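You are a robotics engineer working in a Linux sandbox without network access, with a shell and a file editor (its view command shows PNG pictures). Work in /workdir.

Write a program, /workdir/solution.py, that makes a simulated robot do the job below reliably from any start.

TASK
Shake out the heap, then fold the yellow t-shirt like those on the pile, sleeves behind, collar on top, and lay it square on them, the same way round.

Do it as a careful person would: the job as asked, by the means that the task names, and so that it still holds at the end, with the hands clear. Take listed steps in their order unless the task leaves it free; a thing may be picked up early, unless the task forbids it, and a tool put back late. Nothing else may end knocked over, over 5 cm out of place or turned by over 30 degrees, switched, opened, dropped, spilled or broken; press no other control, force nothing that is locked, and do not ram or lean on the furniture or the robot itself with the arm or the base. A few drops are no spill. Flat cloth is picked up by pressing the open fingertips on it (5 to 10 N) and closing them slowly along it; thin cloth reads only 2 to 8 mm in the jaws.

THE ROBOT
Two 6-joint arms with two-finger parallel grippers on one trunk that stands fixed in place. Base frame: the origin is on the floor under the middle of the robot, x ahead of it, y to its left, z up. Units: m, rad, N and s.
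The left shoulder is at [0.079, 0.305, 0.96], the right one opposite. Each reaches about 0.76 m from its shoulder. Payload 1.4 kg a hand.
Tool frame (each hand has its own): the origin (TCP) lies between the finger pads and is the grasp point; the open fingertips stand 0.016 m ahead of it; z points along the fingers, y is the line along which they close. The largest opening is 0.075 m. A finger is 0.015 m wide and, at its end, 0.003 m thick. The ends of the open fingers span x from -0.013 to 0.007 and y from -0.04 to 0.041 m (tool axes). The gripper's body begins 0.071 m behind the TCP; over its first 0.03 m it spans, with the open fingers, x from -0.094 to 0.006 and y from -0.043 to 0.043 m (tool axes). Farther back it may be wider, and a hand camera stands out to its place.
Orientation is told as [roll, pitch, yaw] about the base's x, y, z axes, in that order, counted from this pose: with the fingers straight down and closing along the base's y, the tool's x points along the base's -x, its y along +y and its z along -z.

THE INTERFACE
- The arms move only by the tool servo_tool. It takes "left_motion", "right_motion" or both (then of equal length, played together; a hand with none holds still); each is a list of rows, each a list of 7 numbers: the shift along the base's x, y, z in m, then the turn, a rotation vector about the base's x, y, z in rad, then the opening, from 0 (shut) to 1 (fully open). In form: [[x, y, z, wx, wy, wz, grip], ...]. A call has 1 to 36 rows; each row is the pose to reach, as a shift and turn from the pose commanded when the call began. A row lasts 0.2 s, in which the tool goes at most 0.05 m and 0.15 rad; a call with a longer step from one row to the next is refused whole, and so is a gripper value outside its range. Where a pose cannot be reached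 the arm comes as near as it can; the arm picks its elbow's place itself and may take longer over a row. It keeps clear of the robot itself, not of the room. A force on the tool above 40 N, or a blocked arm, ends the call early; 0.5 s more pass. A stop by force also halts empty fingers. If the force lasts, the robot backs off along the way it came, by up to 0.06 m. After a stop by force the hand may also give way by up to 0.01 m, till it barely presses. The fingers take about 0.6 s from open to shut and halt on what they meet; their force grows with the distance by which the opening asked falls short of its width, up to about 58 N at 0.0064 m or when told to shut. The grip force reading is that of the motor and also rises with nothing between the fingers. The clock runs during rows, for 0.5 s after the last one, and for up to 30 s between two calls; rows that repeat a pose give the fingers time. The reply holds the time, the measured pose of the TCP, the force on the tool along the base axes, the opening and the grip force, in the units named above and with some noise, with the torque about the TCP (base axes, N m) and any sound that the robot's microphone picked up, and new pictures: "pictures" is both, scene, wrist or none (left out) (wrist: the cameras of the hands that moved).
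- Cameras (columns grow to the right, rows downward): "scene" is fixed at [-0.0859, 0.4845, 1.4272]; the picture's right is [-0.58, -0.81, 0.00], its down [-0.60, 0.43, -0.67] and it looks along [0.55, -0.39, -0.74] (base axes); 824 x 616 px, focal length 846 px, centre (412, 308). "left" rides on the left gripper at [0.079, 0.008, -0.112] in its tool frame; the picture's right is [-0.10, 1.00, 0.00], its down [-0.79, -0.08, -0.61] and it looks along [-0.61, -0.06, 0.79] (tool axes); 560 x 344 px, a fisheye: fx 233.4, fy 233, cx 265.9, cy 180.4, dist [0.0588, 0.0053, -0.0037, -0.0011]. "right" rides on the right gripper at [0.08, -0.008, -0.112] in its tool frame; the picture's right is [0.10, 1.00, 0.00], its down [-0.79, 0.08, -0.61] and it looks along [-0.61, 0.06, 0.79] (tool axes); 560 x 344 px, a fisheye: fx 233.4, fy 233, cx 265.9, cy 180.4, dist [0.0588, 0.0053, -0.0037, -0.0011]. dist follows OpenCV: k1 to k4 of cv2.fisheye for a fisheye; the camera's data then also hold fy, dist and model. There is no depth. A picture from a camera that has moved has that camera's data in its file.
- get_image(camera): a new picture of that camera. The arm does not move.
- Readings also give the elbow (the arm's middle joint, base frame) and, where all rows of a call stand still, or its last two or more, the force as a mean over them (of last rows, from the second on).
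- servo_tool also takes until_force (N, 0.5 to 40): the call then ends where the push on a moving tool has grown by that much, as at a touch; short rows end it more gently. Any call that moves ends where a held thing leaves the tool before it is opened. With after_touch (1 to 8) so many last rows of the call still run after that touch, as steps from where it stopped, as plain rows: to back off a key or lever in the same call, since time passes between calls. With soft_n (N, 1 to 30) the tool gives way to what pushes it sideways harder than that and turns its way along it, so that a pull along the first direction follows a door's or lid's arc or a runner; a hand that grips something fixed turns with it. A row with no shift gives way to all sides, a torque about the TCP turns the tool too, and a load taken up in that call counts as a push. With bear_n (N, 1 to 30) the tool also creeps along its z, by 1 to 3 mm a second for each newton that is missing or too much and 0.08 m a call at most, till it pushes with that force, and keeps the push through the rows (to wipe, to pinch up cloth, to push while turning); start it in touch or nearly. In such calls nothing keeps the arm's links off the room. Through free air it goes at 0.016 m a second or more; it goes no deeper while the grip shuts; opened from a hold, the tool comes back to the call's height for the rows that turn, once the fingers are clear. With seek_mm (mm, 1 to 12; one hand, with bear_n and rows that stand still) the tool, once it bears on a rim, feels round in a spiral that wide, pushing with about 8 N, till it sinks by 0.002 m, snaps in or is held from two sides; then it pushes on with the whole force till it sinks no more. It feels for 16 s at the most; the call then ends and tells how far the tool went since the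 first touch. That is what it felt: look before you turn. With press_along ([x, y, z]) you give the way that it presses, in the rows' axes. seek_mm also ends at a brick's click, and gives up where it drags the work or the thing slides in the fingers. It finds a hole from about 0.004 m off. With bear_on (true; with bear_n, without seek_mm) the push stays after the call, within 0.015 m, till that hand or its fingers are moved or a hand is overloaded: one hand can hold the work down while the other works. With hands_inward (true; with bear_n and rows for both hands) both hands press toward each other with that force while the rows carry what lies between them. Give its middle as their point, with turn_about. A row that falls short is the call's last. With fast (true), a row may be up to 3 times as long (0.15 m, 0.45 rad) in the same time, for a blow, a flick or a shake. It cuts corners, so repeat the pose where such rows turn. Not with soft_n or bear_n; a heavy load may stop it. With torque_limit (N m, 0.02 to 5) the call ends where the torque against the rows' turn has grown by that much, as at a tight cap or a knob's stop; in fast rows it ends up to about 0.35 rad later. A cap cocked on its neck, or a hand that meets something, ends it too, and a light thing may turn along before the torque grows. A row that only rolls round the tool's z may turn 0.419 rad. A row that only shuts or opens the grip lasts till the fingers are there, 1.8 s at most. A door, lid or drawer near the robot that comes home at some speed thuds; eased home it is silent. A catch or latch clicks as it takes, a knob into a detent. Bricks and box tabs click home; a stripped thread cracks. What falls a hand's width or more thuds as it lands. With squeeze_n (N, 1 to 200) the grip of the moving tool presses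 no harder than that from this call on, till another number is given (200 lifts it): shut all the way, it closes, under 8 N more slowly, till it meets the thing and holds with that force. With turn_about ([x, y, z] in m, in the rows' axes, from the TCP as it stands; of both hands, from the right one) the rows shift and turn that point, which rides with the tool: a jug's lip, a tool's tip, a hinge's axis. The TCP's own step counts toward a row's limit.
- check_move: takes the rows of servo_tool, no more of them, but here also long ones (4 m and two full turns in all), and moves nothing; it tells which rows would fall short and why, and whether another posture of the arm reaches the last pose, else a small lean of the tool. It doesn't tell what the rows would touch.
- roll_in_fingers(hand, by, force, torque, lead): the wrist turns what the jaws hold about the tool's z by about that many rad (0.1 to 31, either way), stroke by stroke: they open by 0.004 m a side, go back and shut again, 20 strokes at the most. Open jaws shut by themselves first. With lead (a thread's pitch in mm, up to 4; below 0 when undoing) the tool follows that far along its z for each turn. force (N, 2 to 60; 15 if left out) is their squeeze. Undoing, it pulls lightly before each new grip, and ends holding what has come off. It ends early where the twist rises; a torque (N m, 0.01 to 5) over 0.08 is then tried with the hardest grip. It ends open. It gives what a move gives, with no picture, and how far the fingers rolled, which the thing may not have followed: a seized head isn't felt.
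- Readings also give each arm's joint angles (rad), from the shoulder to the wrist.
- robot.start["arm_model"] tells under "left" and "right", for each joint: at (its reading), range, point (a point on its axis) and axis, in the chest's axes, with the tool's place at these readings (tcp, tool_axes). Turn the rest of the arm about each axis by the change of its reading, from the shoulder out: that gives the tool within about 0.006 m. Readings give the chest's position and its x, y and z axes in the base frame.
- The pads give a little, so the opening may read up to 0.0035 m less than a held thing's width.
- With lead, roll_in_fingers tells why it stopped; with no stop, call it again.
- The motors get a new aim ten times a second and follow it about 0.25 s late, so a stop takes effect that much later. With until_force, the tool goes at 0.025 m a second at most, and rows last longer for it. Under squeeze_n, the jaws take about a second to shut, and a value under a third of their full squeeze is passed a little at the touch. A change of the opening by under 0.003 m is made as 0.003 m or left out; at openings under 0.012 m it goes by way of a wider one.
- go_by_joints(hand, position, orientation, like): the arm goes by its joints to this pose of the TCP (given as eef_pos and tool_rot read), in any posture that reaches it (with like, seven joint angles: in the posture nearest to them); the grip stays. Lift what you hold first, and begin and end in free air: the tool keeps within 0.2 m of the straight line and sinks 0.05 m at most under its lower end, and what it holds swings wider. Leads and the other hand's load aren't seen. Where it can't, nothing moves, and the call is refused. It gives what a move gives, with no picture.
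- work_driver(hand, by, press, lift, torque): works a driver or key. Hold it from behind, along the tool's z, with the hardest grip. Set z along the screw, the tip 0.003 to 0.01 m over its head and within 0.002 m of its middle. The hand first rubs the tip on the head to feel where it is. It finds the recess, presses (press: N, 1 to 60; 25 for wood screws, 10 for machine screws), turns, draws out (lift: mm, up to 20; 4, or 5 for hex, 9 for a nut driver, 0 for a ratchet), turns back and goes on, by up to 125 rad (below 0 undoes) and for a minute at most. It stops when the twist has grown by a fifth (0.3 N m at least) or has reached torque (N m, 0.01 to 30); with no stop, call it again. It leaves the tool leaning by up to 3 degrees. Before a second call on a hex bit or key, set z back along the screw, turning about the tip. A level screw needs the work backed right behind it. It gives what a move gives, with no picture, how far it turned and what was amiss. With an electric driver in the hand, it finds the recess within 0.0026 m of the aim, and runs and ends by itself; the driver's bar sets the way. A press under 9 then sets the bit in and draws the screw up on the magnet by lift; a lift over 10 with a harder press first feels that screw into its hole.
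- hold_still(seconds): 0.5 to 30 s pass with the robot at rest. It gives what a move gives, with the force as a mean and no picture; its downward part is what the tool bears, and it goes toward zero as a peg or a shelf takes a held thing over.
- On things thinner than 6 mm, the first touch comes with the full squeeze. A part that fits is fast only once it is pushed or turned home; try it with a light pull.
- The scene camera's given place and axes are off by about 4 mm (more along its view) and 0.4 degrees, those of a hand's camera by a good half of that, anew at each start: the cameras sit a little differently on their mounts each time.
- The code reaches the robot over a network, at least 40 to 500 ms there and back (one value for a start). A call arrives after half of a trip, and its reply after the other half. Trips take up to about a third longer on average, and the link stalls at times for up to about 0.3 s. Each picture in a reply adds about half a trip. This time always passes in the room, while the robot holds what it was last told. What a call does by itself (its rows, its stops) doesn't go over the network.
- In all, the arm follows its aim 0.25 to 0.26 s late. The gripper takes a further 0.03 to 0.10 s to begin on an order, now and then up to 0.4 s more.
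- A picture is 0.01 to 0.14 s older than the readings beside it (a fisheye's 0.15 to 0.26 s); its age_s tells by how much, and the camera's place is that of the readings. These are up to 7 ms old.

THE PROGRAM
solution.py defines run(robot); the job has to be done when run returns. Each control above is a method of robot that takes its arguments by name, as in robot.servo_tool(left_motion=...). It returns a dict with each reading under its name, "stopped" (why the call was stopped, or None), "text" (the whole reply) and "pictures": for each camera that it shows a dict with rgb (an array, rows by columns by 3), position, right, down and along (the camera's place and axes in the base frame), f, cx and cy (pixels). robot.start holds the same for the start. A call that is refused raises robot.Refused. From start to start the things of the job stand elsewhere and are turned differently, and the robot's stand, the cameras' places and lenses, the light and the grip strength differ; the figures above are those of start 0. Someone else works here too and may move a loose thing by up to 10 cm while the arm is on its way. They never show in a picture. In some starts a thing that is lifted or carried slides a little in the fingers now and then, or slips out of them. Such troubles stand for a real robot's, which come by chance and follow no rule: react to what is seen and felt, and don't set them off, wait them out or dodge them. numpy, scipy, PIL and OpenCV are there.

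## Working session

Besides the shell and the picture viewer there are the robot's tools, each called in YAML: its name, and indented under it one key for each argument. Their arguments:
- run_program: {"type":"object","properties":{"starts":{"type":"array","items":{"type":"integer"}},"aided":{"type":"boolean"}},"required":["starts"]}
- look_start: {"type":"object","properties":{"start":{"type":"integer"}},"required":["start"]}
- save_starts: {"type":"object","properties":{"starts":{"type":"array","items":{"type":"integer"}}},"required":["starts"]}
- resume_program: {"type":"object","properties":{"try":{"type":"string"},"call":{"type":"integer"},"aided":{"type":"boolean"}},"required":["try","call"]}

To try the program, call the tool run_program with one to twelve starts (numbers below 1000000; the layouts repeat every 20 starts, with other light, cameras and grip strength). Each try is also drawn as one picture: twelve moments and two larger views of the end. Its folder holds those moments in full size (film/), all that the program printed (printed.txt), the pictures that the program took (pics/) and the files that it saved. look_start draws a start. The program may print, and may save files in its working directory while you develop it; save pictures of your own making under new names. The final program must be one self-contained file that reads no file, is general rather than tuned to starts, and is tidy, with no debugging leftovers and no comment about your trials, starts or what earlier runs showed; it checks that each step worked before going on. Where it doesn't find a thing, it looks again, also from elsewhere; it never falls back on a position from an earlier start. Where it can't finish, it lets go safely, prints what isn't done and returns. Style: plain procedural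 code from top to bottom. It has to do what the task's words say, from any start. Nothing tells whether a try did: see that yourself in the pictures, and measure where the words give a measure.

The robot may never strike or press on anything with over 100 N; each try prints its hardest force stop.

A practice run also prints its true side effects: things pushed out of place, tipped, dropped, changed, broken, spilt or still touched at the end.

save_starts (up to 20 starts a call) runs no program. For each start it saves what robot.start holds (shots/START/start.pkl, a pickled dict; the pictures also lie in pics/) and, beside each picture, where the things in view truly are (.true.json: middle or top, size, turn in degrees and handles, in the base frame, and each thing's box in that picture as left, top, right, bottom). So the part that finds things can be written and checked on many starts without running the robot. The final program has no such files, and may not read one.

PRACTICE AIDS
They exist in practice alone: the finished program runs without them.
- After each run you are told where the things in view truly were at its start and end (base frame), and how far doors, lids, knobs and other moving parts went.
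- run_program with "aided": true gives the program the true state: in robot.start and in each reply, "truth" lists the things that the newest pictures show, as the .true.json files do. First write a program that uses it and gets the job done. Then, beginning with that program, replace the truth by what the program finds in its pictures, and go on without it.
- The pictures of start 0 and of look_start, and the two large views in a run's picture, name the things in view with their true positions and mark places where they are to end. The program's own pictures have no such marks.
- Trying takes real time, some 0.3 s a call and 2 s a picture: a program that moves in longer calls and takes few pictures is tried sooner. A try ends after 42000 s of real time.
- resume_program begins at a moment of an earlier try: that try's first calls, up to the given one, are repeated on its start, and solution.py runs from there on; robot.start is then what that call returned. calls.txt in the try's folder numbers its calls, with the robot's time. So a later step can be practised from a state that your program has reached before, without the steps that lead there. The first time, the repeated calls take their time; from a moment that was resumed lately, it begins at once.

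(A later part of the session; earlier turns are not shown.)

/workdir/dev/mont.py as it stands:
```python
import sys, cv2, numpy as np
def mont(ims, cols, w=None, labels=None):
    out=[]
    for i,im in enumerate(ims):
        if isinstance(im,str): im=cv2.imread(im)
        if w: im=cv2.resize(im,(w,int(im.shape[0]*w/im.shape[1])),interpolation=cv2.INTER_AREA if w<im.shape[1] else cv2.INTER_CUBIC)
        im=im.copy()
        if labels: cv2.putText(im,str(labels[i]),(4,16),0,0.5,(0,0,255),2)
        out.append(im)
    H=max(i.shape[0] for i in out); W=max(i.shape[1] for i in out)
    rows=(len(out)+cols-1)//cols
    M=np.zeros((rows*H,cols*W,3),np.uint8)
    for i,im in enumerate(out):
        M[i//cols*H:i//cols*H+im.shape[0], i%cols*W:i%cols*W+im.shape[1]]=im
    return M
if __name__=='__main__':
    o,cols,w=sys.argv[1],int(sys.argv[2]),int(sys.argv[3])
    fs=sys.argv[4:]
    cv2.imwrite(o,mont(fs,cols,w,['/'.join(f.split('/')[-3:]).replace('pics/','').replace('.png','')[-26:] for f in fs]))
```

```bash
cd /workdir; cat runs/022_start21/log.txt | cut -c1-330; ls runs/022_start21; cat dev/raw.py
```

```text
SNAP 1 side left [[0.31, 0.254, 0.762], [0.276, 0.328, 0.765], [0.57, 0.193, 0.748], [0.553, 0.161, 0.751]] [0.639, 0.172, 0.743] 0.49 0.776
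MOVE half
PINCH left (array([0.29 , 0.375]), array([ 0.951, -0.311])) (1.2422388076135729, array([-0.004, -0.294])) r 0.241 opening 0.044
PINCH right (array([0.256, 0.243]), array([ 0.951, -0.311])) (1.27744646596466, array([0.231, 0.441])) r 0.574 opening 0.044
  t=321.3 (7s) left to [0.291 0.37  0.819] y1.2 [-0.  -0.3] err [-0.002  0.001 -0.001] [0.012 0.004 0.006] F [0.4, 0.5, 1.8] open 0.044   
  t=321.3 (7s) right to [0.257 0.239 0.817] y1.3 [0.2 0.4] err [-0.    -0.001  0.002] [ 0.004  0.003 -0.006] F [0.5, 5.0, 2.0] open 0.0436   
shift left [-0.002  0.01 ] agree 0.99
shift right [-0.01   0.018] agree 0.98
eps [-0.015  0.044  0.032]
  t=323.3 (18s) left to [0.289 0.38  0.755] y1.2 [-0.  -0.3] err [ 0.002 -0.003  0.004] [-0.019 -0.001 -0.002] F [-2.0, -0.2, 8.2] open 0.0438   
  t=323.3 (18s) right to [0.247 0.257 0.755] y1.3 [0.3 0.5] err [-0.001 -0.001  0.012] [-0.01  -0.001  0.004] F [-2.0, -4.3, 22.1] open 0.0433   
  t=324.1 (14s) right to [0.247 0.257 0.763] y1.3 [0.3 0.5] err [-0.    -0.001  0.006] [-0.007 -0.002  0.004] F [-0.3, -0.1, 15.0] open 0.0436   
  t=325.1 (13s) right to [0.247 0.257 0.769] y1.3 [0.3 0.5] err [-0.    -0.001  0.001] [-0.005 -0.003  0.004] F [-2.8, -9.6, 7.1] open 0.0436   
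  t=331.2 (109s) left to [0.309 0.373 0.755] y1.2 [-0.  -0.3] err [-0.003 -0.006  0.005] [-0.039  0.01  -0.001] F [-2.8, -0.7, 5.8] open 0.0055   
  t=331.2 (109s) right to [0.268 0.25  0.769] y1.3 [0.3 0.5] err [0.001 0.007 0.005] [ 0.029 -0.011 -0.002] F [1.0, 2.2, 2.7] open 0.0053   
  t=334.9 (67s) left to [0.586 0.271 0.783] y1.2 [ 0.1 -0.1] err [-0.003  0.001  0.006] [-0.01  -0.005 -0.005] F [-13.2, -1.2, 0.4] open 0.0053   
  t=334.9 (67s) right to [0.548 0.161 0.791] y1.3 [0.4 0.9] err [ 0.001  0.001 -0.001] [ 0.002  0.004 -0.002] F [6.1, 4.7, -0.3] open 0.0053   
  t=337.3 (32s) left to [0.589 0.27  0.898] y1.2 [ 0.3 -0.1] err [ 0.004  0.002 -0.005] [ 0.008  0.008 -0.001] F [-2.1, -0.3, -3.4] open 0.0352   
  t=337.3 (32s) right to [0.54  0.115 0.903] y1.3 [0.4 0.9] err [-0.001 -0.002 -0.004] [-0.008 -0.002 -0.005] F [-2.0, -1.1, -2.1] open 0.0352   
  t=341.9 (6s) left to [0.11  0.656 1.251] y-2.9 [0.1 0.8] err [ 0.003  0.    -0.   ] [ 0.01   0.002 -0.001] F [-0.1, -0.4, -2.8] open 0.0084   
  t=341.9 (6s) right to [ 0.38 -0.23  0.98] y0.3 [0. 0.] err [0.004 0.008 0.001] [ 0.006 -0.003  0.012] F [4.6, 1.9, 1.0] open 0.0066   
SNAP 4 pile left [[0.592, 0.173, 0.744], [0.617, 0.225, 0.746], [0.527, 0.206, 0.747], [0.51, 0.174, 0.749]] [0.595, 0.188, 0.742] 0.26 0.789
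FOLDED pale (array([0.021, 0.644]), array([0.87 , 0.492])) score 0.82 print [-0.    -0.037] 0.0031079999999999997
  t=345.6 (4s) left to [-0.014  0.624  0.862] y2.1 [0. 0.] err [-0.    -0.003  0.002] [-0.001  0.002  0.014] F [0.3, 0.9, 1.9] open 0.0084   
SNAP 5 pileclose left [[0.592, 0.173, 0.744], [0.617, 0.225, 0.746], [0.527, 0.206, 0.747], [0.51, 0.174, 0.749]] [0.595, 0.188, 0.742] 0.26 0.789
PILE (array([0.021, 0.644]), array([0.87 , 0.492])) close (array([0.017, 0.651]), array([0.87 , 0.492])) 0.6500754 true {'name': 'folded white t-shirt', 'centre': [0.046, 0.622, 0.771], 'size': [0.189, 0.229, 0.021], 'yaw': -60.0, 'tilt': 0, 'foot_top_z': [0.761, 0.782]}
  t=350.7 (6s) left to [0.407 0.204 1.251] y1.7 [ 0.8 -0.2] err [ 0.     0.002 -0.   ] [ 0.012  0.003 -0.004] F [1.6, 0.0, -2.1] open 0.0084   
  t=350.7 (6s) right to [ 0.38 -0.23  0.98] y0.3 [0. 0.] err [-0.003 -0.001  0.001] [ 0.     0.005 -0.009] F [5.4, 2.2, 1.2] open 0.0066   
SNAP 6 half left [[0.592, 0.173, 0.744], [0.617, 0.225, 0.746], [0.527, 0.206, 0.747], [0.51, 0.174, 0.749]] [0.595, 0.188, 0.742] 0.26 0.789
HALF (array([0.517, 0.234]), array([ 0.961, -0.277])) [0.198 0.212] [-0.099 -0.103] [0.098 0.109] -0.10056490689793342 0.10098704485605178 [[-0.098 -0.099 -0.101 -0.102 -0.103 -0.102 -0.101 -0.098 -0.097]
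 [ 0.098  0.093  0.092  0.094  0.101  0.109  0.108  0.101  0.098]]
MOVE place
PINCH left (array([0.42 , 0.262]), array([ 0.961, -0.277])) (-1.8517558927947397, array([ 0.086, -0.025])) r 0.367 opening 0.048
  t=357.4 (9s) left to [0.425 0.264 0.816] y-1.9 [ 0.1 -0. ] err [-0.002 -0.002 -0.003] [-0.002 -0.001  0.009] F [0.7, -0.1, 3.2] open 0.0484   
shift left [-0.002 -0.006] agree 0.99
eps [-0.014  0.044  0.032]
  t=359.2 (14s) left to [0.423 0.258 0.751] y-1.9 [ 0.1 -0. ] err [0.001 0.002 0.008] [ 0.022 -0.008 -0.005] F [-6.3, -0.7, 18.6] open 0.0482   
  t=360.0 (10s) left to [0.423 0.258 0.759] y-1.9 [ 0.1 -0. ] err [0.001 0.002 0.002] [ 0.021 -0.01  -0.005] F [1.4, -1.0, 2.5] open 0.0484   
  t=360.7 (8s) left to [0.423 0.258 0.754] y-1.9 [ 0.1 -0. ] err [0.001 0.002 0.006] [ 0.021 -0.01  -0.005] F [-4.4, 1.2, 11.4] open 0.0482   
  t=361.5 (9s) left to [0.423 0.258 0.757] y-1.9 [ 0.1 -0. ] err [0.001 0.001 0.004] [ 0.021 -0.01  -0.007] F [-1.4, 0.2, 4.6] open 0.0482   
  t=362.4 (11s) left to [0.423 0.258 0.754] y-1.9 [ 0.1 -0. ] err [0.001 0.002 0.006] [ 0.021 -0.01  -0.005] F [-0.9, -1.1, 9.3] open 0.0482   
  t=368.7 (80s) left to [0.446 0.251 0.754] y-1.9 [ 0.1 -0. ] err [-0.     0.004  0.006] [ 0.03  -0.005 -0.003] F [-5.5, 1.0, 14.3] open 0.0051   
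  t=371.4 (32s) left to [0.537 0.228 1.035] y-1.9 [ 0.2 -0.2] err [ 0.001 -0.     0.003] [ 0.012 -0.012 -0.002] F [-10.4, 1.3, -5.9] open 0.0033   
SNAP 8 peeled scene [[0.538, 0.157, 0.831], [0.574, 0.219, 0.815], [0.53, 0.19, 0.888], [0.492, 0.147, 0.858]] [0.529, 0.199, 0.834] 0.14 1.043
  t=378.0 (82s) left to [0.124 0.711 1.035] y2.1 [0.  0.2] err [-0.004 -0.001 -0.003] [ 0.01  0.   -0.02] F [-1.6, -9.2, -6.0] open 0.0033   
SNAP 9 hanging left [[0.08, 0.735, 0.816], [0.106, 0.641, 0.792], [0.116, 0.734, 0.87], [0.073, 0.779, 0.832]] [0.122, 0.73, 0.824] 0.13 1.031
  t=380.8 (15s) left to [0.104 0.7   0.988] y2.1 [0.  0.1] err [0.001 0.004 0.   ] [0.005 0.002 0.015] F [0.7, 3.7, 3.3] open 0.0033   
SNAP 10 laying left [[0.089, 0.731, 0.787], [0.102, 0.637, 0.783], [0.11, 0.719, 0.825], [0.061, 0.772, 0.772]] [0.119, 0.714, 0.783] 0.14 0.984
  t=383.1 (32s) left to [0.005 0.644 0.908] y2.1 [ 0. -0.] err [ 0.002 -0.004  0.   ] [-0.007 -0.006 -0.   ] F [0.4, 7.9, 0.2] open 0.0033   
SNAP 11 laying left [[0.086, 0.733, 0.786], [0.1, 0.637, 0.783], [0.096, 0.703, 0.808], [0.06, 0.76, 0.741]] [0.124, 0.71, 0.786] 0.19 0.904
  t=385.0 (35s) left to [-0.064  0.605  0.828] y2.1 [0.3 0.1] err [-0.001 -0.001  0.001] [0.004 0.011 0.008] F [0.7, -0.4, 2.1] open 0.0033   
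SNAP 12 laid left [[0.078, 0.742, 0.788], [0.091, 0.632, 0.783], [0.068, 0.683, 0.814], [0.051, 0.778, 0.746]] [0.099, 0.693, 0.808] 0.23 0.854
  t=387.1 (24s) left to [-0.085  0.593  0.944] y2.1 [0.2 0.2] err [-0.002  0.001 -0.003] [-0.007 -0.003  0.001] F [0.5, 0.2, -2.9] open 0.0403   
SNAP 13 released left [[0.077, 0.743, 0.788], [0.091, 0.632, 0.783], [0.07, 0.684, 0.812], [0.051, 0.778, 0.744]] [0.1, 0.693, 0.803] 0.25 0.839
FOLDED pale (array([0.021, 0.644]), array([0.87 , 0.492])) score 0.82 print [-0.    -0.037] 0.0031119999999999997
  t=390.9 (5s) left to [0.026 0.658 1.251] y-2.6 [-0.1  0.8] err [0.005 0.003 0.001] [ 0.006  0.008 -0.01 ] F [-1.6, 2.2, 5.2] open 0.0066   
  t=390.9 (5s) right to [ 0.38 -0.23  0.98] y0.3 [0. 0.] err [-0.001 -0.002  0.001] [ 0.001 -0.002 -0.003] F [-3.4, 0.5, -2.1] open 0.0066   
SNAP 14 final left [[0.077, 0.743, 0.788], [0.091, 0.632, 0.783], [0.07, 0.684, 0.812], [0.051, 0.778, 0.744]] [0.1, 0.693, 0.803] 0.25 0.839
FOLDED yellow (array([0.018, 0.662]), array([0.777, 0.629])) score 0.72 print [-0.    -0.045] 0.00164
FINAL (array([0.017, 0.007]), 0.16580627893946165) {'name': 'yellow t-shirt', 'centre': [0.043, 0.648, 0.8], 'corners': [[0.019, 0.523, 0.814], [0.157, 0.617, 0.819], [0.057, 0.786, 0.762], [-0.066, 0.624, 0.805]], 'top_z': 0.839, 'own_corners': [[0.077, 0.743, 0.788], [0.091, 0.632, 0.783], [0.07, 0.684, 0.812], [0.051, 0.778, 
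calls.txt
film
film.png
log.txt
pics
printed.txt
shot_001_317_left_side.pkl
shot_002_321_left_hover.pkl
shot_003_321_right_hover.pkl
shot_004_341_left_pile.pkl
shot_005_345_left_pileclose.pkl
shot_006_350_left_half.pkl
shot_007_357_left_hover.pkl
shot_008_371_scene_peeled.pkl
shot_009_378_left_hanging.pkl
shot_010_380_left_laying.pkl
shot_011_383_left_laying.pkl
shot_012_385_left_laid.pkl
shot_013_387_left_released.pkl
shot_014_390_left_final.pkl
solution.py
import sys,pickle,cv2
sys.path.insert(0,'/workdir/dev')
from mont import mont
cols,w=int(sys.argv[1]),int(sys.argv[2]); fs=sys.argv[3:]; ims=[]
for f in fs:
    d=pickle.load(open(f,'rb')); im=d['cam']['rgb'][...,::-1]
    ims.append(im if d['hand']=='scene' else im[::-1,::-1])
cv2.imwrite('/workdir/view/a.png',mont(ims,cols,w,[f.split('/')[-2][4:]+' '+f.split('/')[-1][5:-4] for f in fs]))
```

View /workdir/runs/022_start21/film.png

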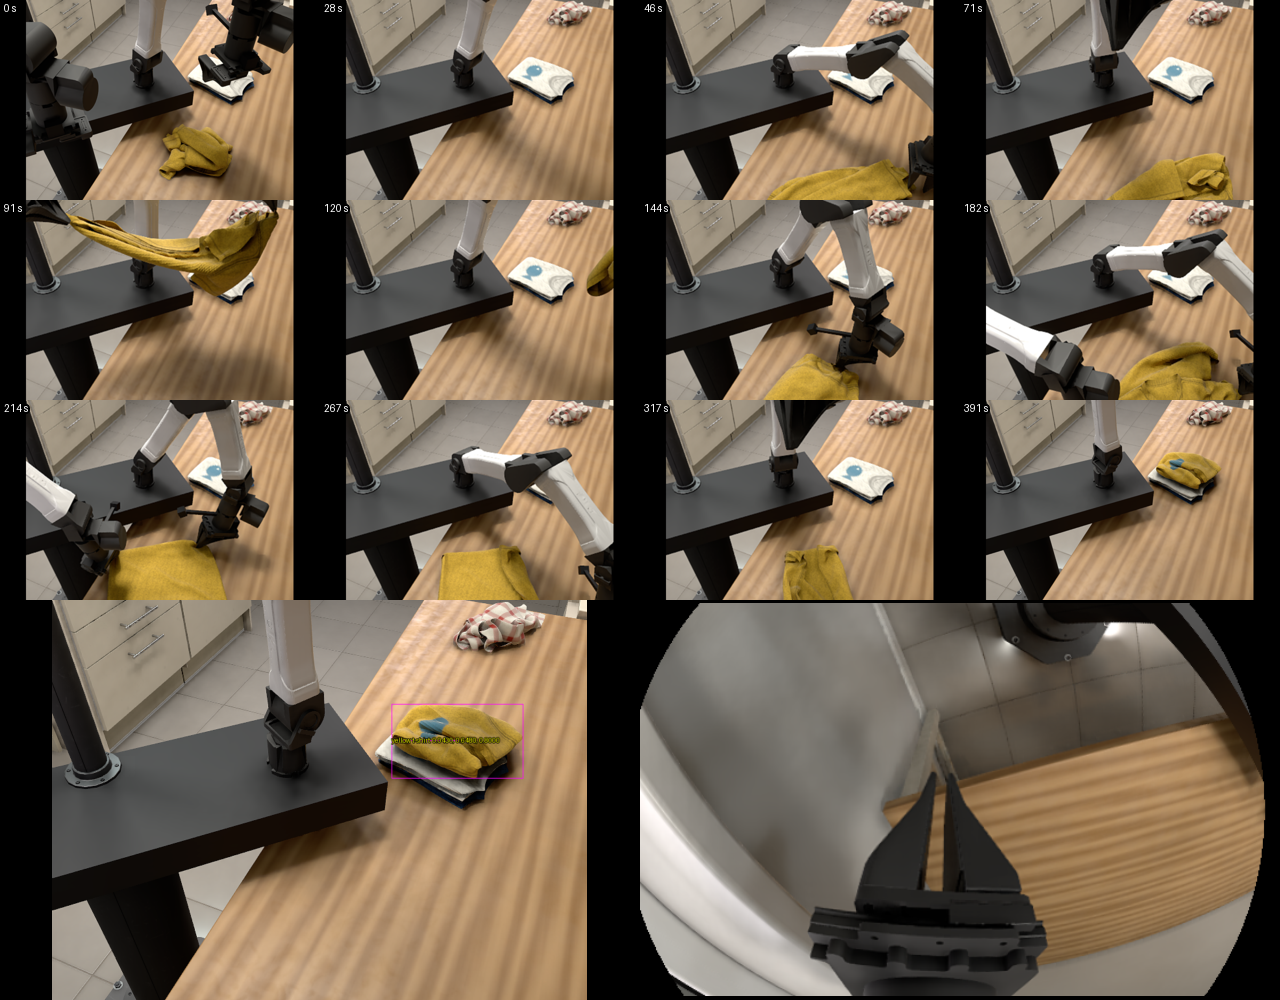

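```bash
cd /workdir; python3 dev/raw.py 3 520 runs/022_start21/shot_00[6-9]* runs/022_start21/shot_01*
```

```text
(no output)
```

View /workdir/view/a.png

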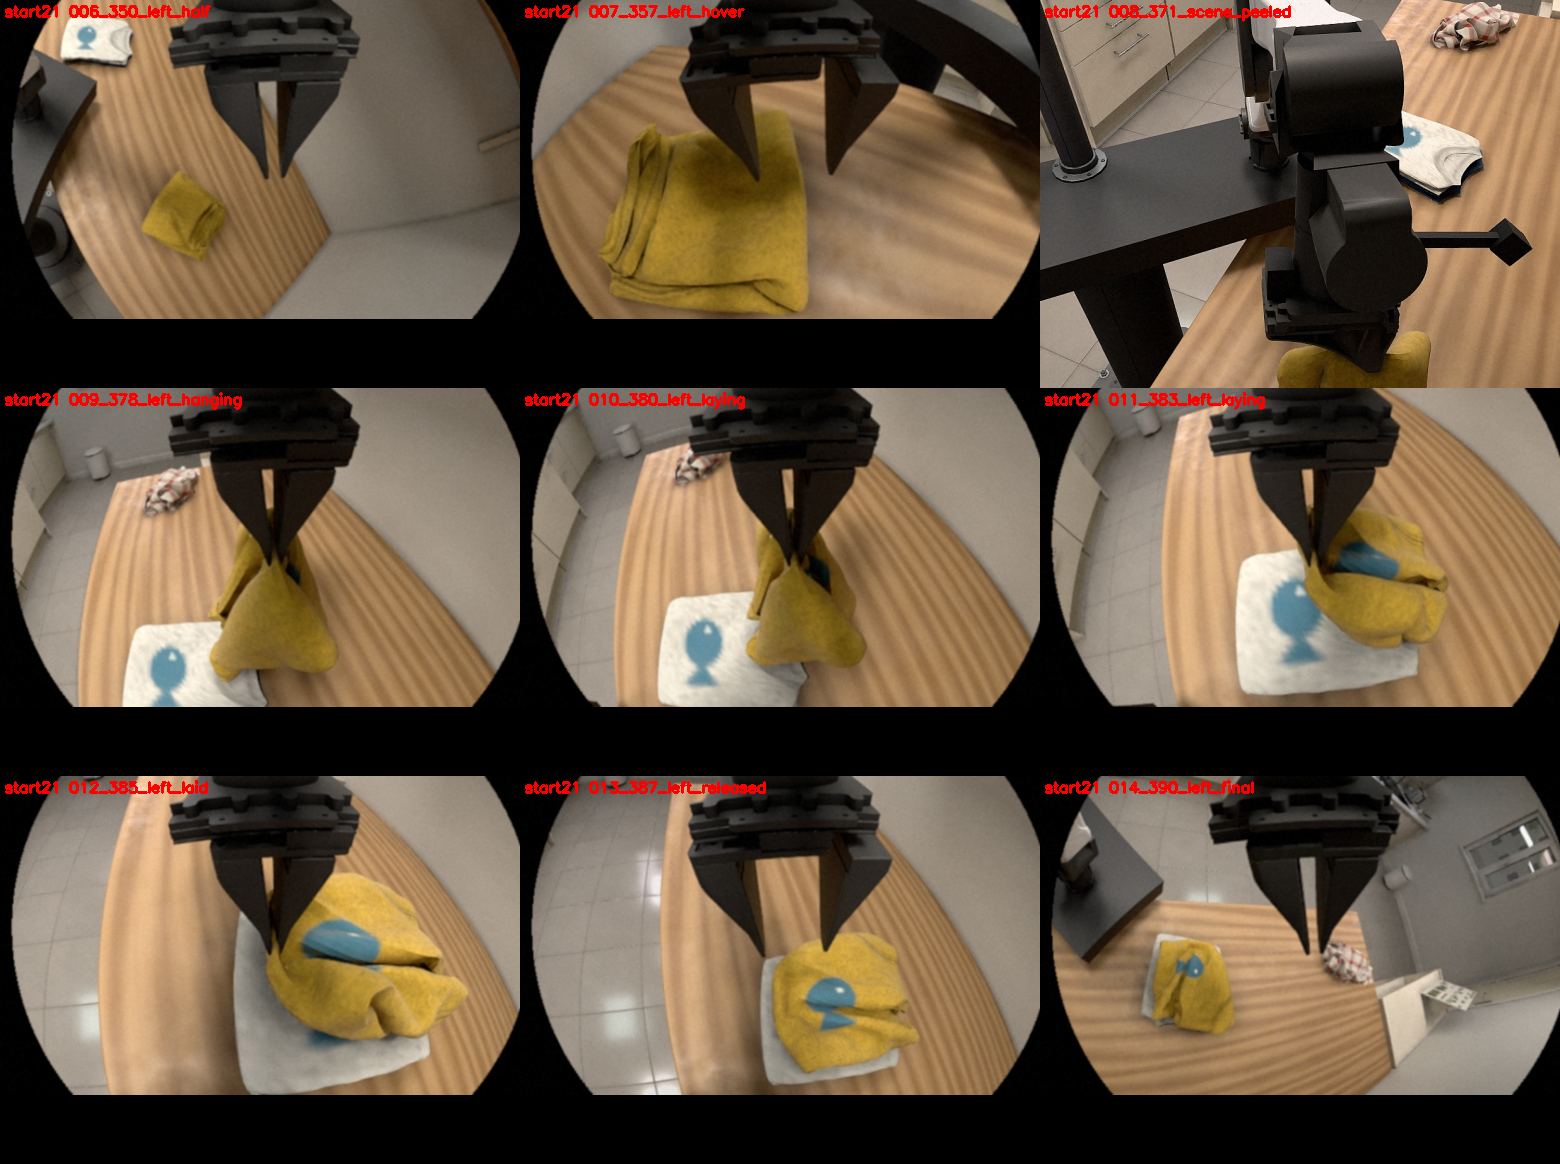

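```bash
cd /workdir; for d in runs/01[4-9]* runs/020* runs/021_start17 runs/021_start21; do n=$(ls $d | grep -c -E "tow|foot|final|pat"); [ $n -gt 0 ] && echo $d $(ls $d | grep -E "shot" | tail -12 | sed 's/shot_//; s/.pkl//'); done; grep -A40 "MOVE tow" runs/021_start21/log.txt | cut -c1-260;  grep -A40 "MOVE tow" runs/021_start17/log.txt | cut -c1-260
```

```text
runs/014_start10 294_01_left_begin 297_02_left_hover 297_03_right_hover 302_04_left_shut 302_05_right_shut 306_06_scene_hang 306_07_right_hang 314_08_left_flipped 321_09_left_hover 326_10_left_shut 335_11_left_towed 342_12_left_pile
runs/015_start10 338_01_left_mid 341_02_left_towed 346_03_left_pile
runs/019_start10 050_374_left_hover 051_374_right_hover 052_391_left_half 053_395_left_hover 054_395_right_hover 055_418_left_pile 056_421_left_pileclose 057_426_left_flipped 058_433_left_hover 059_449_left_foot 060_454_left_towed 061_461_left_final
runs/021_start17 038_303_right_hover 039_325_left_pile 040_328_left_pileclose 041_333_left_flipped 042_340_left_hover 043_357_left_foot 044_361_left_towed 045_367_left_final 046_372_left_pat 047_377_left_pat 048_380_left_pat 049_385_left_patted
runs/021_start21 042_343_right_hover 043_364_left_pile 044_368_left_pileclose 045_373_left_flipped 046_380_left_hover 047_391_left_foot 048_395_left_towed 049_401_left_final 050_406_left_pat 051_411_left_pat 052_414_left_pat 053_420_left_patted
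MOVE tow
PINCH left (array([0.548, 0.244]), array([-1.   ,  0.026])) (-1.5924694769509655, array([-0.092, -0.098])) r 0.488
  t=380.1 (13s) left to [0.545 0.246 0.817] y-1.6 [-0.1 -0.1] err [ 0.002 -0.003  0.   ] [ 0.006 -0.013  0.006] F [0.6, -0.3, 0.5] open 0.0506   
shift left [-0.01  -0.012] agree 0.97
eps [-0.014  0.044  0.034]
  t=382.0 (21s) left to [0.535 0.235 0.75 ] y-1.6 [-0.1  0. ] err [-0.001 -0.     0.008] [ 0.     0.002 -0.004] F [-5.8, 0.4, 11.1] open 0.0504   
  t=382.8 (15s) left to [0.535 0.235 0.752] y-1.6 [-0.1  0. ] err [-0.001 -0.     0.006] [ 0.     0.004 -0.003] F [-4.0, 0.4, 9.8] open 0.0504   
  t=384.4 (41s) left to [0.51  0.236 0.752] y-1.6 [-0.1  0. ] err [0.002 0.001 0.006] [ 0.004 -0.011 -0.005] F [-6.6, 2.0, 8.8] open 0.0022   
TOW poses 60 [np.float64(0.1), np.float64(0.1), np.float64(0.3), np.float64(0.5), np.float64(0.5), np.float64(0.6), np.float64(0.7), np.float64(0.7), np.float64(0.6), np.float64(0.5), np.float64(0.4), np.float64(0.1), np.float64(0.0), np.float64(0.0), np.float
       [-0.87 , -0.492,  0.001],
       [-0.   , -0.   , -1.   ]]))
  t=391.4 (201s) left to [0.177 0.798 0.769] y1.5 [0.  0.2] err [0.001 0.003 0.002] [ 0.016 -0.018 -0.011] F [0.9, 3.4, 0.6] open 0.0022   
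SNAP 47 foot left [[0.335, 0.852, 0.756], [0.331, 0.717, 0.75], [0.365, 0.79, 0.741], [0.355, 0.861, 0.745]] [0.433, 0.786, 0.742] 0.32 0.781
  t=395.7 (68s) left to [-0.072  0.6    0.834] y2.1 [0. 0.] err [-0.001 -0.004  0.   ] [-0.01  -0.005  0.003] F [-1.4, 5.5, -1.6] open 0.0022   
SNAP 48 towed left [[0.03, 0.724, 0.777], [0.111, 0.632, 0.779], [0.092, 0.698, 0.764], [0.035, 0.74, 0.758]] [0.136, 0.727, 0.747] 0.31 0.821
  t=397.7 (22s) left to [-0.077  0.593  0.94 ] y2.1 [ 0. -0.] err [-0.     0.002 -0.003] [-0.004  0.002  0.009] F [2.4, -2.6, -1.9] open 0.04   
FOLDED pale (array([0.019, 0.644]), array([0.87 , 0.492])) score 0.81 print [-0.    -0.037] 0.00316
  t=401.5 (5s) left to [0.024 0.658 1.251] y-2.6 [-0.1  0.8] err [-0.003 -0.001  0.   ] [-0.006  0.008 -0.004] F [-1.1, 2.8, 4.1] open 0.0081   
  t=401.5 (5s) right to [ 0.38 -0.23  0.98] y0.3 [0. 0.] err [0.001 0.001 0.001] [-0.002 -0.001  0.   ] F [-4.8, -1.9, -1.8] open 0.0073   
SNAP 49 final left [[0.03, 0.725, 0.776], [0.111, 0.632, 0.777], [0.092, 0.698, 0.763], [0.035, 0.74, 0.757]] [0.136, 0.727, 0.747] 0.31 0.816
FOLDED yellow (array([0.021, 0.665]), array([0.87 , 0.492])) score 0.90 print [ 0.008 -0.003] 0.003552
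FINAL (array([0.017, 0.012]), 0.0) {'name': 'yellow t-shirt', 'centre': [0.038, 0.651, 0.788], 'corners': [[-0.006, 0.54, 0.8], [0.196, 0.627, 0.762], [0.092, 0.789, 0.753], [-0.092, 0.674, 0.796]], 'top_z': 0.816, 'own_corners': [[0.03, 0.725, 0.776], [0.111,
  t=405.8 (19s) left to [-0.044  0.616  0.812] y2.1 [0. 0.] err [0.002 0.001 0.002] [-0.002 -0.001  0.009] F [0.5, 0.9, 4.1] open 0.0678   
  t=406.7 (16s) left to [-0.044  0.616  0.872] y2.1 [0. 0.] err [ 0.001  0.001 -0.   ] [-0.004 -0.002  0.005] F [1.4, 1.1, -2.0] open 0.0678   
SNAP 50 pat left [[0.03, 0.725, 0.776], [0.111, 0.632, 0.777], [0.092, 0.698, 0.763], [0.035, 0.739, 0.757]] [0.135, 0.727, 0.747] 0.31 0.816
  t=410.6 (22s) left to [0.017 0.65  0.812] y0.5 [0. 0.] err [ 0.001 -0.001  0.004] [-0.     0.     0.004] F [-0.9, 0.1, 4.3] open 0.0678   
  t=411.6 (14s) left to [0.017 0.65  0.872] y0.5 [0. 0.] err [ 0.002 -0.     0.001] [-0.002 -0.     0.005] F [-0.2, 4.2, -1.9] open 0.0678   
SNAP 51 pat left [[0.03, 0.725, 0.776], [0.111, 0.632, 0.777], [0.092, 0.698, 0.763], [0.035, 0.739, 0.757]] [0.135, 0.727, 0.746] 0.31 0.816
  t=413.5 (16s) left to [0.074 0.682 0.812] y0.5 [0. 0.] err [-0.003  0.001  0.003] [ 0.005 -0.002 -0.01 ] F [-0.3, 0.4, 3.3] open 0.0678   
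  t=414.5 (14s) left to [0.074 0.682 0.872] y0.5 [0. 0.] err [-0.001  0.001  0.001] [ 0.003 -0.002 -0.009] F [-0.2, -0.1, -2.4] open 0.0678   
SNAP 52 pat left [[0.03, 0.725, 0.775], [0.111, 0.632, 0.775], [0.092, 0.698, 0.763], [0.035, 0.739, 0.757]] [0.135, 0.727, 0.746] 0.31 0.816
  t=420.4 (8s) left to [0.024 0.658 1.251] y-2.6 [-0.1  0.8] err [-0. -0. -0.] [-0.     0.005 -0.003] F [1.6, -2.5, -5.7] open 0.0068   
  t=420.4 (8s) right to [ 0.38 -0.23  0.98] y0.3 [0. 0.] err [-0.001 -0.    -0.001] [-0.001  0.004 -0.002] F [5.0, 1.1, 1.1] open 0.0073   
SNAP 53 patted left [[0.03, 0.725, 0.775], [0.111, 0.632, 0.775], [0.092, 0.698, 0.763], [0.035, 0.739, 0.757]] [0.135, 0.727, 0.746] 0.31 0.816
MOVE tow
PINCH left (array([0.529, 0.26 ]), array([-0.985, -0.174])) (-1.3962634015954625, array([-0.089, -0.016])) r 0.467
  t=340.1 (7s) left to [0.525 0.263 0.816] y-1.4 [-0.1 -0. ] err [-0.     0.    -0.003] [-0.001 -0.01   0.017] F [0.4, 0.0, 1.5] open 0.0498   
shift left [-0.008 -0.006] agree 0.95
eps [-0.014 -0.022  0.04 ]
  t=342.1 (15s) left to [0.517 0.257 0.75 ] y-1.4 [-0.1 -0. ] err [0.001 0.002 0.009] [ 0.016 -0.005 -0.009] F [7.0, -2.6, 10.7] open 0.0495   
  t=348.4 (89s) left to [0.493 0.252 0.75 ] y-1.4 [-0.1 -0. ] err [0.008 0.004 0.009] [ 0.034 -0.034 -0.018] F [-0.8, 0.9, 12.1] open 0.0081   
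TOW poses 60 [np.float64(0.1), np.float64(0.1), np.float64(0.2), np.float64(0.4), np.float64(0.5), np.float64(0.6), np.float64(0.6), np.float64(0.6), np.float64(0.7), np.float64(0.7), np.float64(0.6), np.float64(0.3), np.float64(0.1), np.float64(0.0), np.float
       [-0.431, -0.903,  0.001],
       [-0.   , -0.001, -1.   ]]))
  t=356.4 (156s) left to [0.082 0.82  0.767] y1.7 [0.  0.3] err [0.005 0.008 0.005] [ 0.054 -0.02  -0.018] F [2.0, 5.1, 3.9] open 0.0069   
  t=357.2 (18s) left to [0.072 0.799 0.768] y1.9 [0.  0.2] err [0.006 0.013 0.004] [ 0.063 -0.025 -0.011] F [1.3, 9.0, 5.6] open 0.0069   
SNAP 43 foot left [[0.165, 0.918, 0.744], [0.211, 0.825, 0.742], [0.236, 0.882, 0.751], [0.242, 0.831, 0.743]] [0.306, 0.869, 0.742] 0.3 0.808
  t=361.9 (88s) left to [-0.     0.481  0.834] y2.7 [0. 0.] err [-0.006 -0.011 -0.004] [-0.058 -0.037  0.004] F [-1.9, 4.4, -1.1] open 0.0066   
SNAP 44 towed left [[-0.053, 0.596, 0.762], [0.049, 0.584, 0.788], [0.036, 0.63, 0.822], [0.07, 0.633, 0.779]] [0.081, 0.654, 0.774] 0.27 0.844
  t=364.1 (30s) left to [-0.009  0.468  0.938] y2.7 [0.  0.2] err [-0.001 -0.002 -0.001] [-0.004  0.007  0.005] F [1.5, 0.7, -2.5] open 0.0396   
FOLDED pale (array([0.043, 0.567]), array([0.431, 0.903])) score 0.78 print [-0.001 -0.035] 0.003224
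  t=367.3 (7s) left to [0.044 0.66  1.251] y-2.7 [-0.1  0.8] err [0.001 0.    0.   ] [ 0.006  0.009 -0.012] F [0.2, -3.4, -5.4] open 0.0075   
  t=367.3 (7s) right to [ 0.38 -0.23  0.98] y0.3 [0. 0.] err [ 0.    -0.     0.002] [-0.001 -0.003 -0.005] F [-5.2, -1.0, -2.3] open 0.0069   
SNAP 45 final left [[-0.055, 0.596, 0.759], [0.05, 0.585, 0.788], [0.038, 0.634, 0.82], [0.072, 0.636, 0.777]] [0.083, 0.656, 0.772] 0.29 0.84
FOLDED yellow (array([0.027, 0.564]), array([-0.477, -0.879])) score 0.81 print [ 0.01  -0.009] 0.0027879999999999997
FINAL (array([ 0.013, -0.01 ]), 3.089232776029963) {'name': 'yellow t-shirt', 'centre': [0.017, 0.561, 0.797], 'corners': [[-0.098, 0.489, 0.798], [0.039, 0.436, 0.8], [0.153, 0.646, 0.76], [0.018, 0.716, 0.818]], 'top_z': 0.84, 'own_corners': [[-0.055, 0.596,
  t=371.2 (17s) left to [0.014 0.511 0.812] y2.7 [0. 0.] err [ 0.002 -0.001  0.003] [0.004 0.004 0.007] F [-1.3, -2.6, 2.2] open 0.0675   
  t=372.2 (14s) left to [0.014 0.511 0.872] y2.7 [0. 0.] err [0.002 0.001 0.001] [-0.002  0.001  0.008] F [0.9, -1.4, -1.5] open 0.0675   
SNAP 46 pat left [[-0.055, 0.596, 0.759], [0.05, 0.585, 0.788], [0.038, 0.634, 0.82], [0.071, 0.637, 0.777]] [0.083, 0.656, 0.771] 0.29 0.84
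  t=376.3 (19s) left to [0.044 0.574 0.812] y1.1 [0. 0.] err [-0.003 -0.002  0.   ] [0.004 0.004 0.002] F [-0.1, 1.2, 3.4] open 0.0675   
  t=377.3 (16s) left to [0.044 0.574 0.872] y1.1 [0. 0.] err [-0.002 -0.    -0.003] [0.004 0.004 0.   ] F [0.0, -0.2, -2.8] open 0.0675   
SNAP 47 pat left [[-0.055, 0.596, 0.758], [0.051, 0.585, 0.788], [0.04, 0.635, 0.812], [0.072, 0.643, 0.771]] [0.083, 0.658, 0.764] 0.29 0.831
  t=379.4 (20s) left to [0.072 0.633 0.812] y1.1 [0. 0.] err [-0.001 -0.001  0.005] [ 0.001 -0.004 -0.004] F [-0.6, -5.7, 1.1] open 0.0675   
  t=380.5 (17s) left to [0.072 0.633 0.872] y1.1 [0. 0.] err [-0.001 -0.002  0.004] [-0.004 -0.004 -0.002] F [-0.8, 0.8, -4.6] open 0.0675   
SNAP 48 pat left [[-0.056, 0.597, 0.757], [0.051, 0.585, 0.788], [0.041, 0.638, 0.797], [0.075, 0.644, 0.765]] [0.085, 0.658, 0.762] 0.3 0.827
  t=385.6 (16s) left to [0.044 0.66  1.251] y-2.7 [-0.1  0.8] err [-0.     0.002  0.001] [ 0.003  0.011 -0.002] F [0.8, 0.2, -2.6] open 0.0069   
  t=385.6 (16s) right to [ 0.38 -0.23  0.98] y0.3 [0. 0.] err [-0.    -0.001 -0.001] [-0.  0.  0.] F [-0.7, -0.6, -0.9] open 0.0069   
SNAP 49 patted left [[-0.056, 0.597, 0.757], [0.051, 0.585, 0.788], [0.041, 0.638, 0.797], [0.075, 0.644, 0.765]] [0.085, 0.658, 0.762] 0.3 0.827
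```

```bash
cd /workdir; python3 dev/raw.py 4 400 runs/021_start21/shot_04[5-9]* runs/021_start21/shot_05[1]* runs/021_start17/shot_04[1-5]* runs/021_start17/shot_047* runs/019_start10/shot_05[89]* runs/019_start10/shot_06[01]* runs/015_start10/shot_* runs/014_start10/shot_342*
```

```text
(no output)
```

View /workdir/view/a.png

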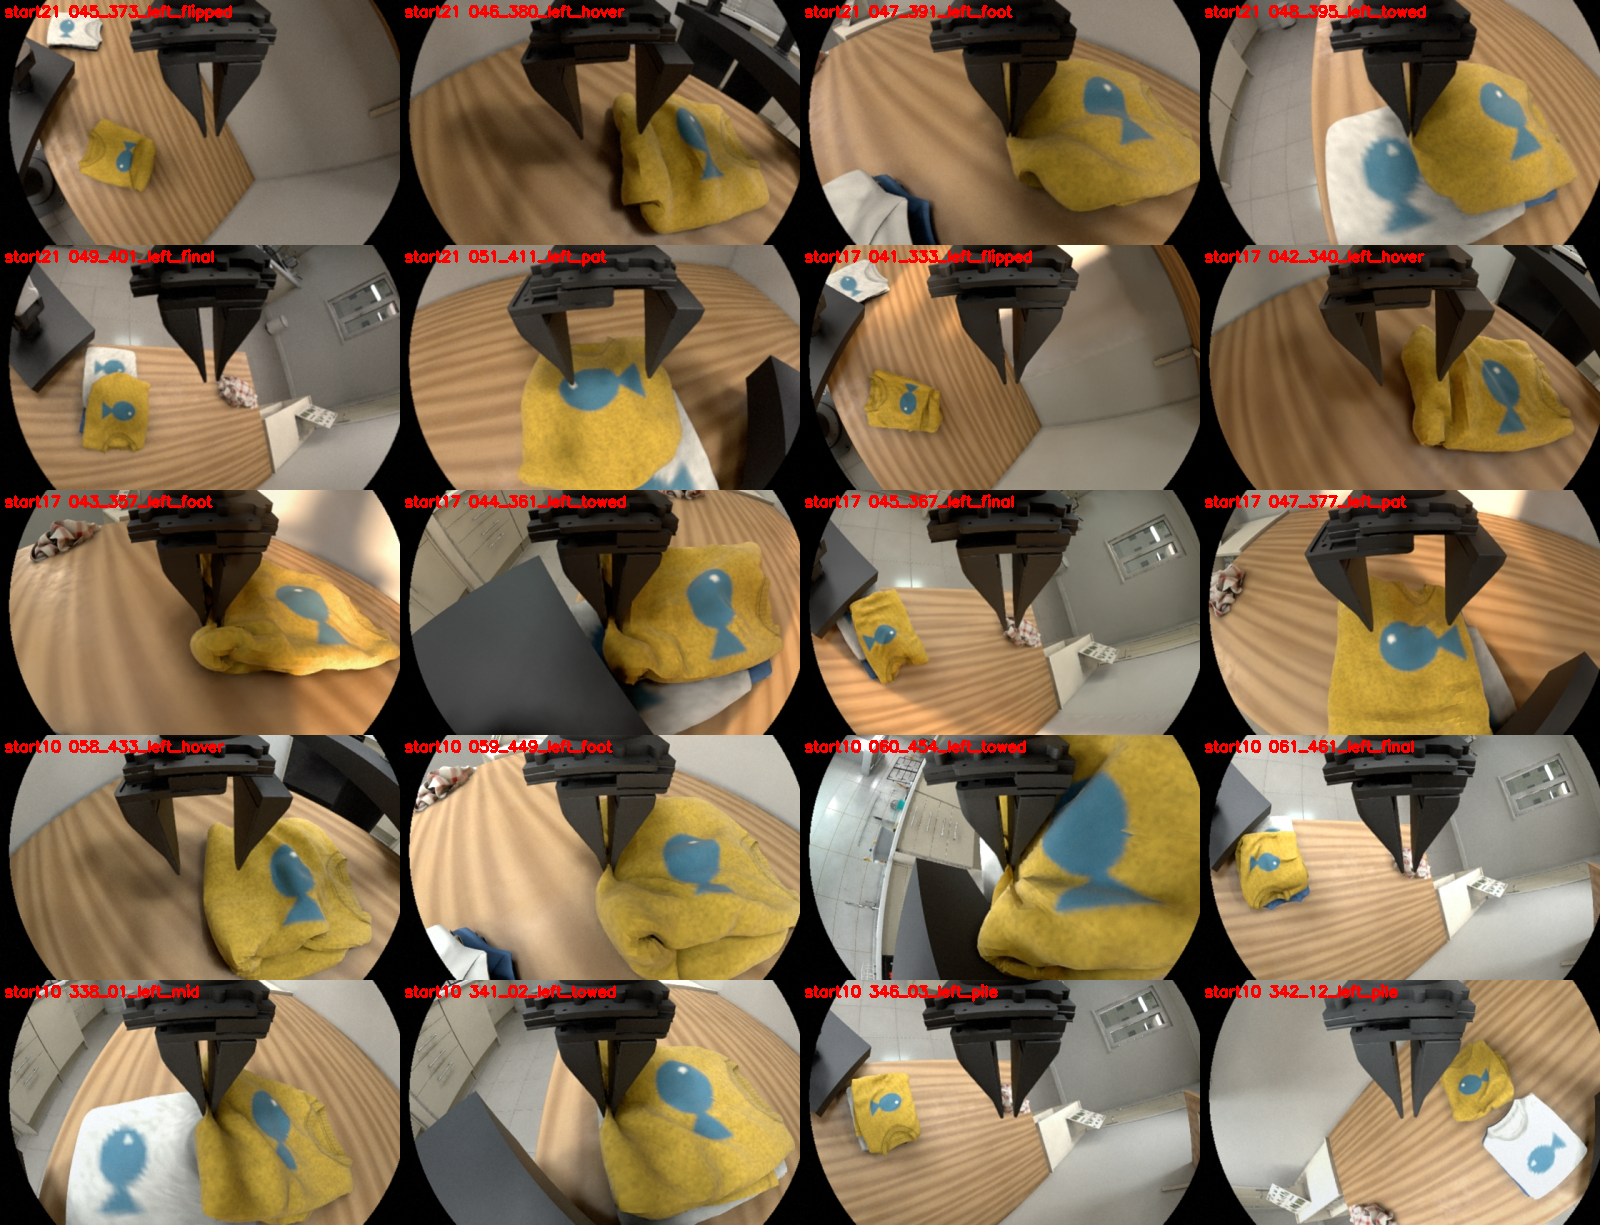

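```bash
cd /workdir; cat runs/015_start10/log.txt | cut -c1-400; tail -45 runs/015_start10/solution.py; cat runs/015_start10/printed.txt | tail; grep -A22 "MOVE tow" runs/019_start10/log.txt | cut -c1-300; cat shots/10/pics/*true.json 2>/dev/null | head -50; ls shots/10 shots/10/pics
```

```text
  t=338.4 (52.1s real) left to [0.085 0.618 0.837] err [-0.001 -0.001  0.001] [-0.001  0.011  0.004] F [0.8, 6.0, -1.8] open 0.0038 23.1   
SNAP mid left [[0.136, 0.794, 0.745], [0.223, 0.656, 0.744], [0.118, 0.716, 0.775], [0.094, 0.728, 0.761]] [0.216, 0.77, 0.742] 0.27 0.843
  t=341.1 (51.6s real) left to [-0.016  0.495  0.813] err [-0.001 -0.001 -0.   ] [-0.001  0.001  0.006] F [-2.8, 4.5, -0.9] open 0.0038 23.7   
SNAP towed left [[0.027, 0.694, 0.785], [0.117, 0.584, 0.79], [0.007, 0.604, 0.802], [-0.013, 0.621, 0.791]] [0.097, 0.674, 0.783] 0.29 0.822
  t=343.4 (25.1s real) left to [-0.02   0.491  0.918] err [-0.001 -0.001 -0.   ] [-0.001 -0.001  0.002] F [0.6, -0.8, -3.8] open 0.0399 0.0   
  t=346.8 (7.3s real) left to [0.098 0.658 1.251] err [-0.001  0.002  0.   ] [-0.003  0.013  0.   ] F [-0.6, -3.3, -5.4] open 0.0087 0.1   
SNAP pile left [[0.027, 0.694, 0.785], [0.117, 0.584, 0.79], [0.007, 0.605, 0.802], [-0.013, 0.622, 0.791]] [0.097, 0.674, 0.783] 0.29 0.82


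def tow(path, z, step=0.03):
    p, R = S["pose"]["left"]
    yaw = split(R)[0]
    turns = np.unwrap([bearing(v) for v in np.diff(path, axis=0)])
    poses = [(p, R)]
    for xy, t, h in zip(path[1:], turns - turns[0], np.broadcast_to(z, len(path) - 1)):
        az = azimuth("left", xy)
        y = az + np.clip(wrap(yaw + t - az), -1.8, 1.8)
        for e in np.arange(0, 1.5, 0.02):
            R = posed(y, e * heading(az))
            p = at(xy, h) - 0.016 * R[:, 2]
            if allowed("left", p, R, slack=0.02):
                break
        poses.append((p, R))
    play(into_rows({"left": poses}, step))



def run(robot):
    begin(robot)
    t0 = time.time()
    try:
        c, d = np.array([0.048, 0.572]), heading(math.radians(50))
        p, R = S["pose"]["left"]
        S["grip"]["left"] = 0
        start = (p + 0.016 * R[:, 2])[:2]
        end = c - 0.1 * d
        s = np.linspace(0, 1, 26)
        path = start + s[:, None] * (end - start)
        way = s[1:] * np.linalg.norm(end - start)
        z = np.interp(way, [0, 0.02, 0.05, 0.1, 0.17, 0.3], [0.76, 0.81, 0.825, 0.82, 0.8, 0.795])
        tow(path[:10], z[:9], 0.02)
        snap("left", "mid")
        tow(path[9:], z[9:], 0.02)
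        snap("left", "towed")
        release(["left"], -0.005 * d, 0.04)
        travel({"left": forward("left", VIEW + [azimuth("left", c) + 0.12, 0, 0, 0, 0, 0])}, 0.1)
        snap("left", "pile")
    except Exception as e:
        import traceback
        log(traceback.format_exc())
        print(repr(e))
    print(round(time.time() - t0))
149
MOVE tow
PINCH left (array([0.528, 0.258]), array([-1.,  0.])) (-1.5707963267948957, array([-0.04, -0.  ]))
  t=433.2 (17s) left to [0.524 0.261 0.816] y-1.6 [-0.  0.] err [-0.001  0.001  0.002] [-0.005 -0.003  0.007] F [-0.5, 0.6, 3.3] open 0.0502   
shift left [-0.    -0.002] agree 0.97
eps [-0.01  -0.024 -0.04 ]
  t=434.8 (13s) left to [0.524 0.259 0.764] y-1.6 [-0. -0.] err [0. 0. 0.] [-0.002 -0.005 -0.   ] F [-0.5, 0.8, 2.5] open 0.0502   
  t=441.7 (173s) left to [0.498 0.259 0.752] y-1.6 [-0. -0.] err [0.008 0.002 0.004] [ 0.021 -0.025 -0.005] F [-3.2, 0.7, 7.8] open 0.0053   
   TEXT  ['stopped', 'text', 't', "left joints allow a turn about the tool's z of", 'truth', 'pictures']
  t=449.1 (157s) left to [0.149 0.763 0.768] y1.7 [0.  0.1] err [ 0.002  0.003 -0.005] [ 0.003 -0.013 -0.015] F [1.7, 10.3, 0.1] open 0.003   
SNAP 59 foot left [[0.295, 0.888, 0.753], [0.317, 0.721, 0.749], [0.275, 0.776, 0.746], [0.258, 0.882, 0.752]] [0.353, 0.788, 0.742] 0.31 0.787
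  t=454.8 (142s) left to [0.004 0.475 0.805] y2.5 [-0.4 -0.8] err [-0.    -0.005  0.006] [-0.029 -0.006  0.008] F [0.9, 1.3, 7.0] open 0.003   
SNAP 60 towed left [[0.023, 0.651, 0.781], [0.158, 0.551, 0.769], [0.082, 0.559, 0.788], [0.003, 0.624, 0.796]] [0.123, 0.615, 0.762] 0.28 0.831
  t=457.3 (65s) left to [0.02  0.507 0.925] y2.5 [-0.3 -0.5] err [-0.004  0.004 -0.006] [0.024 0.025 0.006] F [-0.2, 4.7, -0.4] open 0.0399   
FOLDED pale (array([0.063, 0.554]), array([0.609, 0.793])) score 0.75 print [ 0.003 -0.031] 0.0033599999999999997
  t=461.3 (90s) left to [0.071 0.66  1.251] y-2.7 [-0.   0.8] err [-0.001 -0.001  0.   ] [ 0.005  0.006 -0.   ] F [0.4, -1.4, -3.5] open 0.0076   
  t=461.3 (90s) right to [ 0.38 -0.23  0.98] y0.3 [0. 0.] err [-0.001 -0.001  0.001] [-0.001  0.002 -0.005] F [-0.2, 0.0, 0.3] open 0.0068   
SNAP 61 final left [[0.026, 0.65, 0.773], [0.159, 0.549, 0.765], [0.084, 0.558, 0.786], [0.005, 0.627, 0.793]] [0.122, 0.611, 0.762] 0.29 0.83
FOLDED yellow (array([0.064, 0.537]), array([0.623, 0.783])) score 0.85 print [-0.013 -0.013] 0.002636
FINAL (array([-0.011, -0.013]), -0.017453292519943098) {'name': 'yellow t-shirt', 'centre': [0.042, 0.545, 0.791], 'corners': [[-0.082, 0.526, 0.799], [0.07, 0.431, 0.791], [0.184, 0.562, 0.759], [0.023, 0.677, 0.765]], 'top_z': 0.83, 'own_corners': [[0.026, 0.65, 0.773], [0.159, 0.549, 0.765], [0.0
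{"time_s": 0.0, "things": [{"name": "yellow t-shirt", "centre": [0.326, 0.348, 0.767], "corners": [[0.301, 0.253, 0.749], [0.403, 0.26, 0.746], [0.356, 0.456, 0.744], [0.212, 0.405, 0.742]], "top_z": 0.813, "own_corners": [[0.378, 0.322, 0.742], [0.368, 0.405, 0.742], [0.347, 0.444, 0.741], [0.355, 0.261, 0.741]], "lies_open": 0.2, "neck": [0.234, 0.397, 0.749], "box": [182, -18, 346, 134]}, {"name": "folded white t-shirt", "centre": [0.048, 0.572, 0.771], "size": [0.189, 0.229, 0.021], "yaw": -40.0, "tilt": 0, "foot_top_z": [0.761, 0.782], "box": [387, -87, 487, -11]}, {"name": "folded blue t-shirt", "centre": [0.05, 0.586, 0.75], "size": [0.189, 0.229, 0.021], "yaw": -42.0, "tilt": 0, "foot_top_z": [0.738, 0.762], "box": [380, -89, 462, -20]}]}{"time_s": 0.0, "things": [{"name": "yellow t-shirt", "centre": [0.326, 0.348, 0.767], "corners": [[0.301, 0.253, 0.749], [0.403, 0.26, 0.746], [0.356, 0.456, 0.744], [0.212, 0.405, 0.742]], "top_z": 0.813, "own_corners": [[0.378, 0.322, 0.742], [0.368, 0.405, 0.742], [0.347, 0.444, 0.741], [0.355, 0.261, 0.741]], "lies_open": 0.2, "neck": [0.234, 0.397, 0.749], "box": [363, 69, 482, 188]}, {"name": "folded white t-shirt", "centre": [0.048, 0.572, 0.771], "size": [0.189, 0.229, 0.021], "yaw": -40.0, "tilt": 0, "foot_top_z": [0.761, 0.782], "box": [523, 76, 544, 107]}, {"name": "folded blue t-shirt", "centre": [0.05, 0.586, 0.75], "size": [0.189, 0.229, 0.021], "yaw": -42.0, "tilt": 0, "foot_top_z": [0.738, 0.762], "box": [519, 84, 529, 99]}]}{"time_s": 0.0, "things": [{"name": "yellow t-shirt", "centre": [0.326, 0.348, 0.767], "corners": [[0.301, 0.253, 0.749], [0.403, 0.26, 0.746], [0.356, 0.456, 0.744], [0.212, 0.405, 0.742]], "top_z": 0.813, "own_corners": [[0.378, 0.322, 0.742], [0.368, 0.405, 0.742], [0.347, 0.444, 0.741], [0.355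, 0.261, 0.741]], "lies_open": 0.2, "neck": [0.234, 0.397, 0.749], "box": [116, 428, 312, 578]}, {"name": "folded white t-shirt", "centre": [0.048, 0.572, 0.771], "size": [0.189, 0.229, 0.021], "yaw": -40.0, "tilt": 0, "foot_top_z": [0.761, 0.782]}, {"name": "folded blue t-shirt", "centre": [0.05, 0.586, 0.75], "size": [0.189, 0.229, 0.021], "yaw": -42.0, "tilt": 0, "foot_top_z": [0.738, 0.762]}]}shots/10:
pics
start.pkl

shots/10/pics:
000_left.json
000_left.png
000_left.true.json
000_right.json
000_right.png
000_right.true.json
000_scene.json
000_scene.png
000_scene.true.json
```

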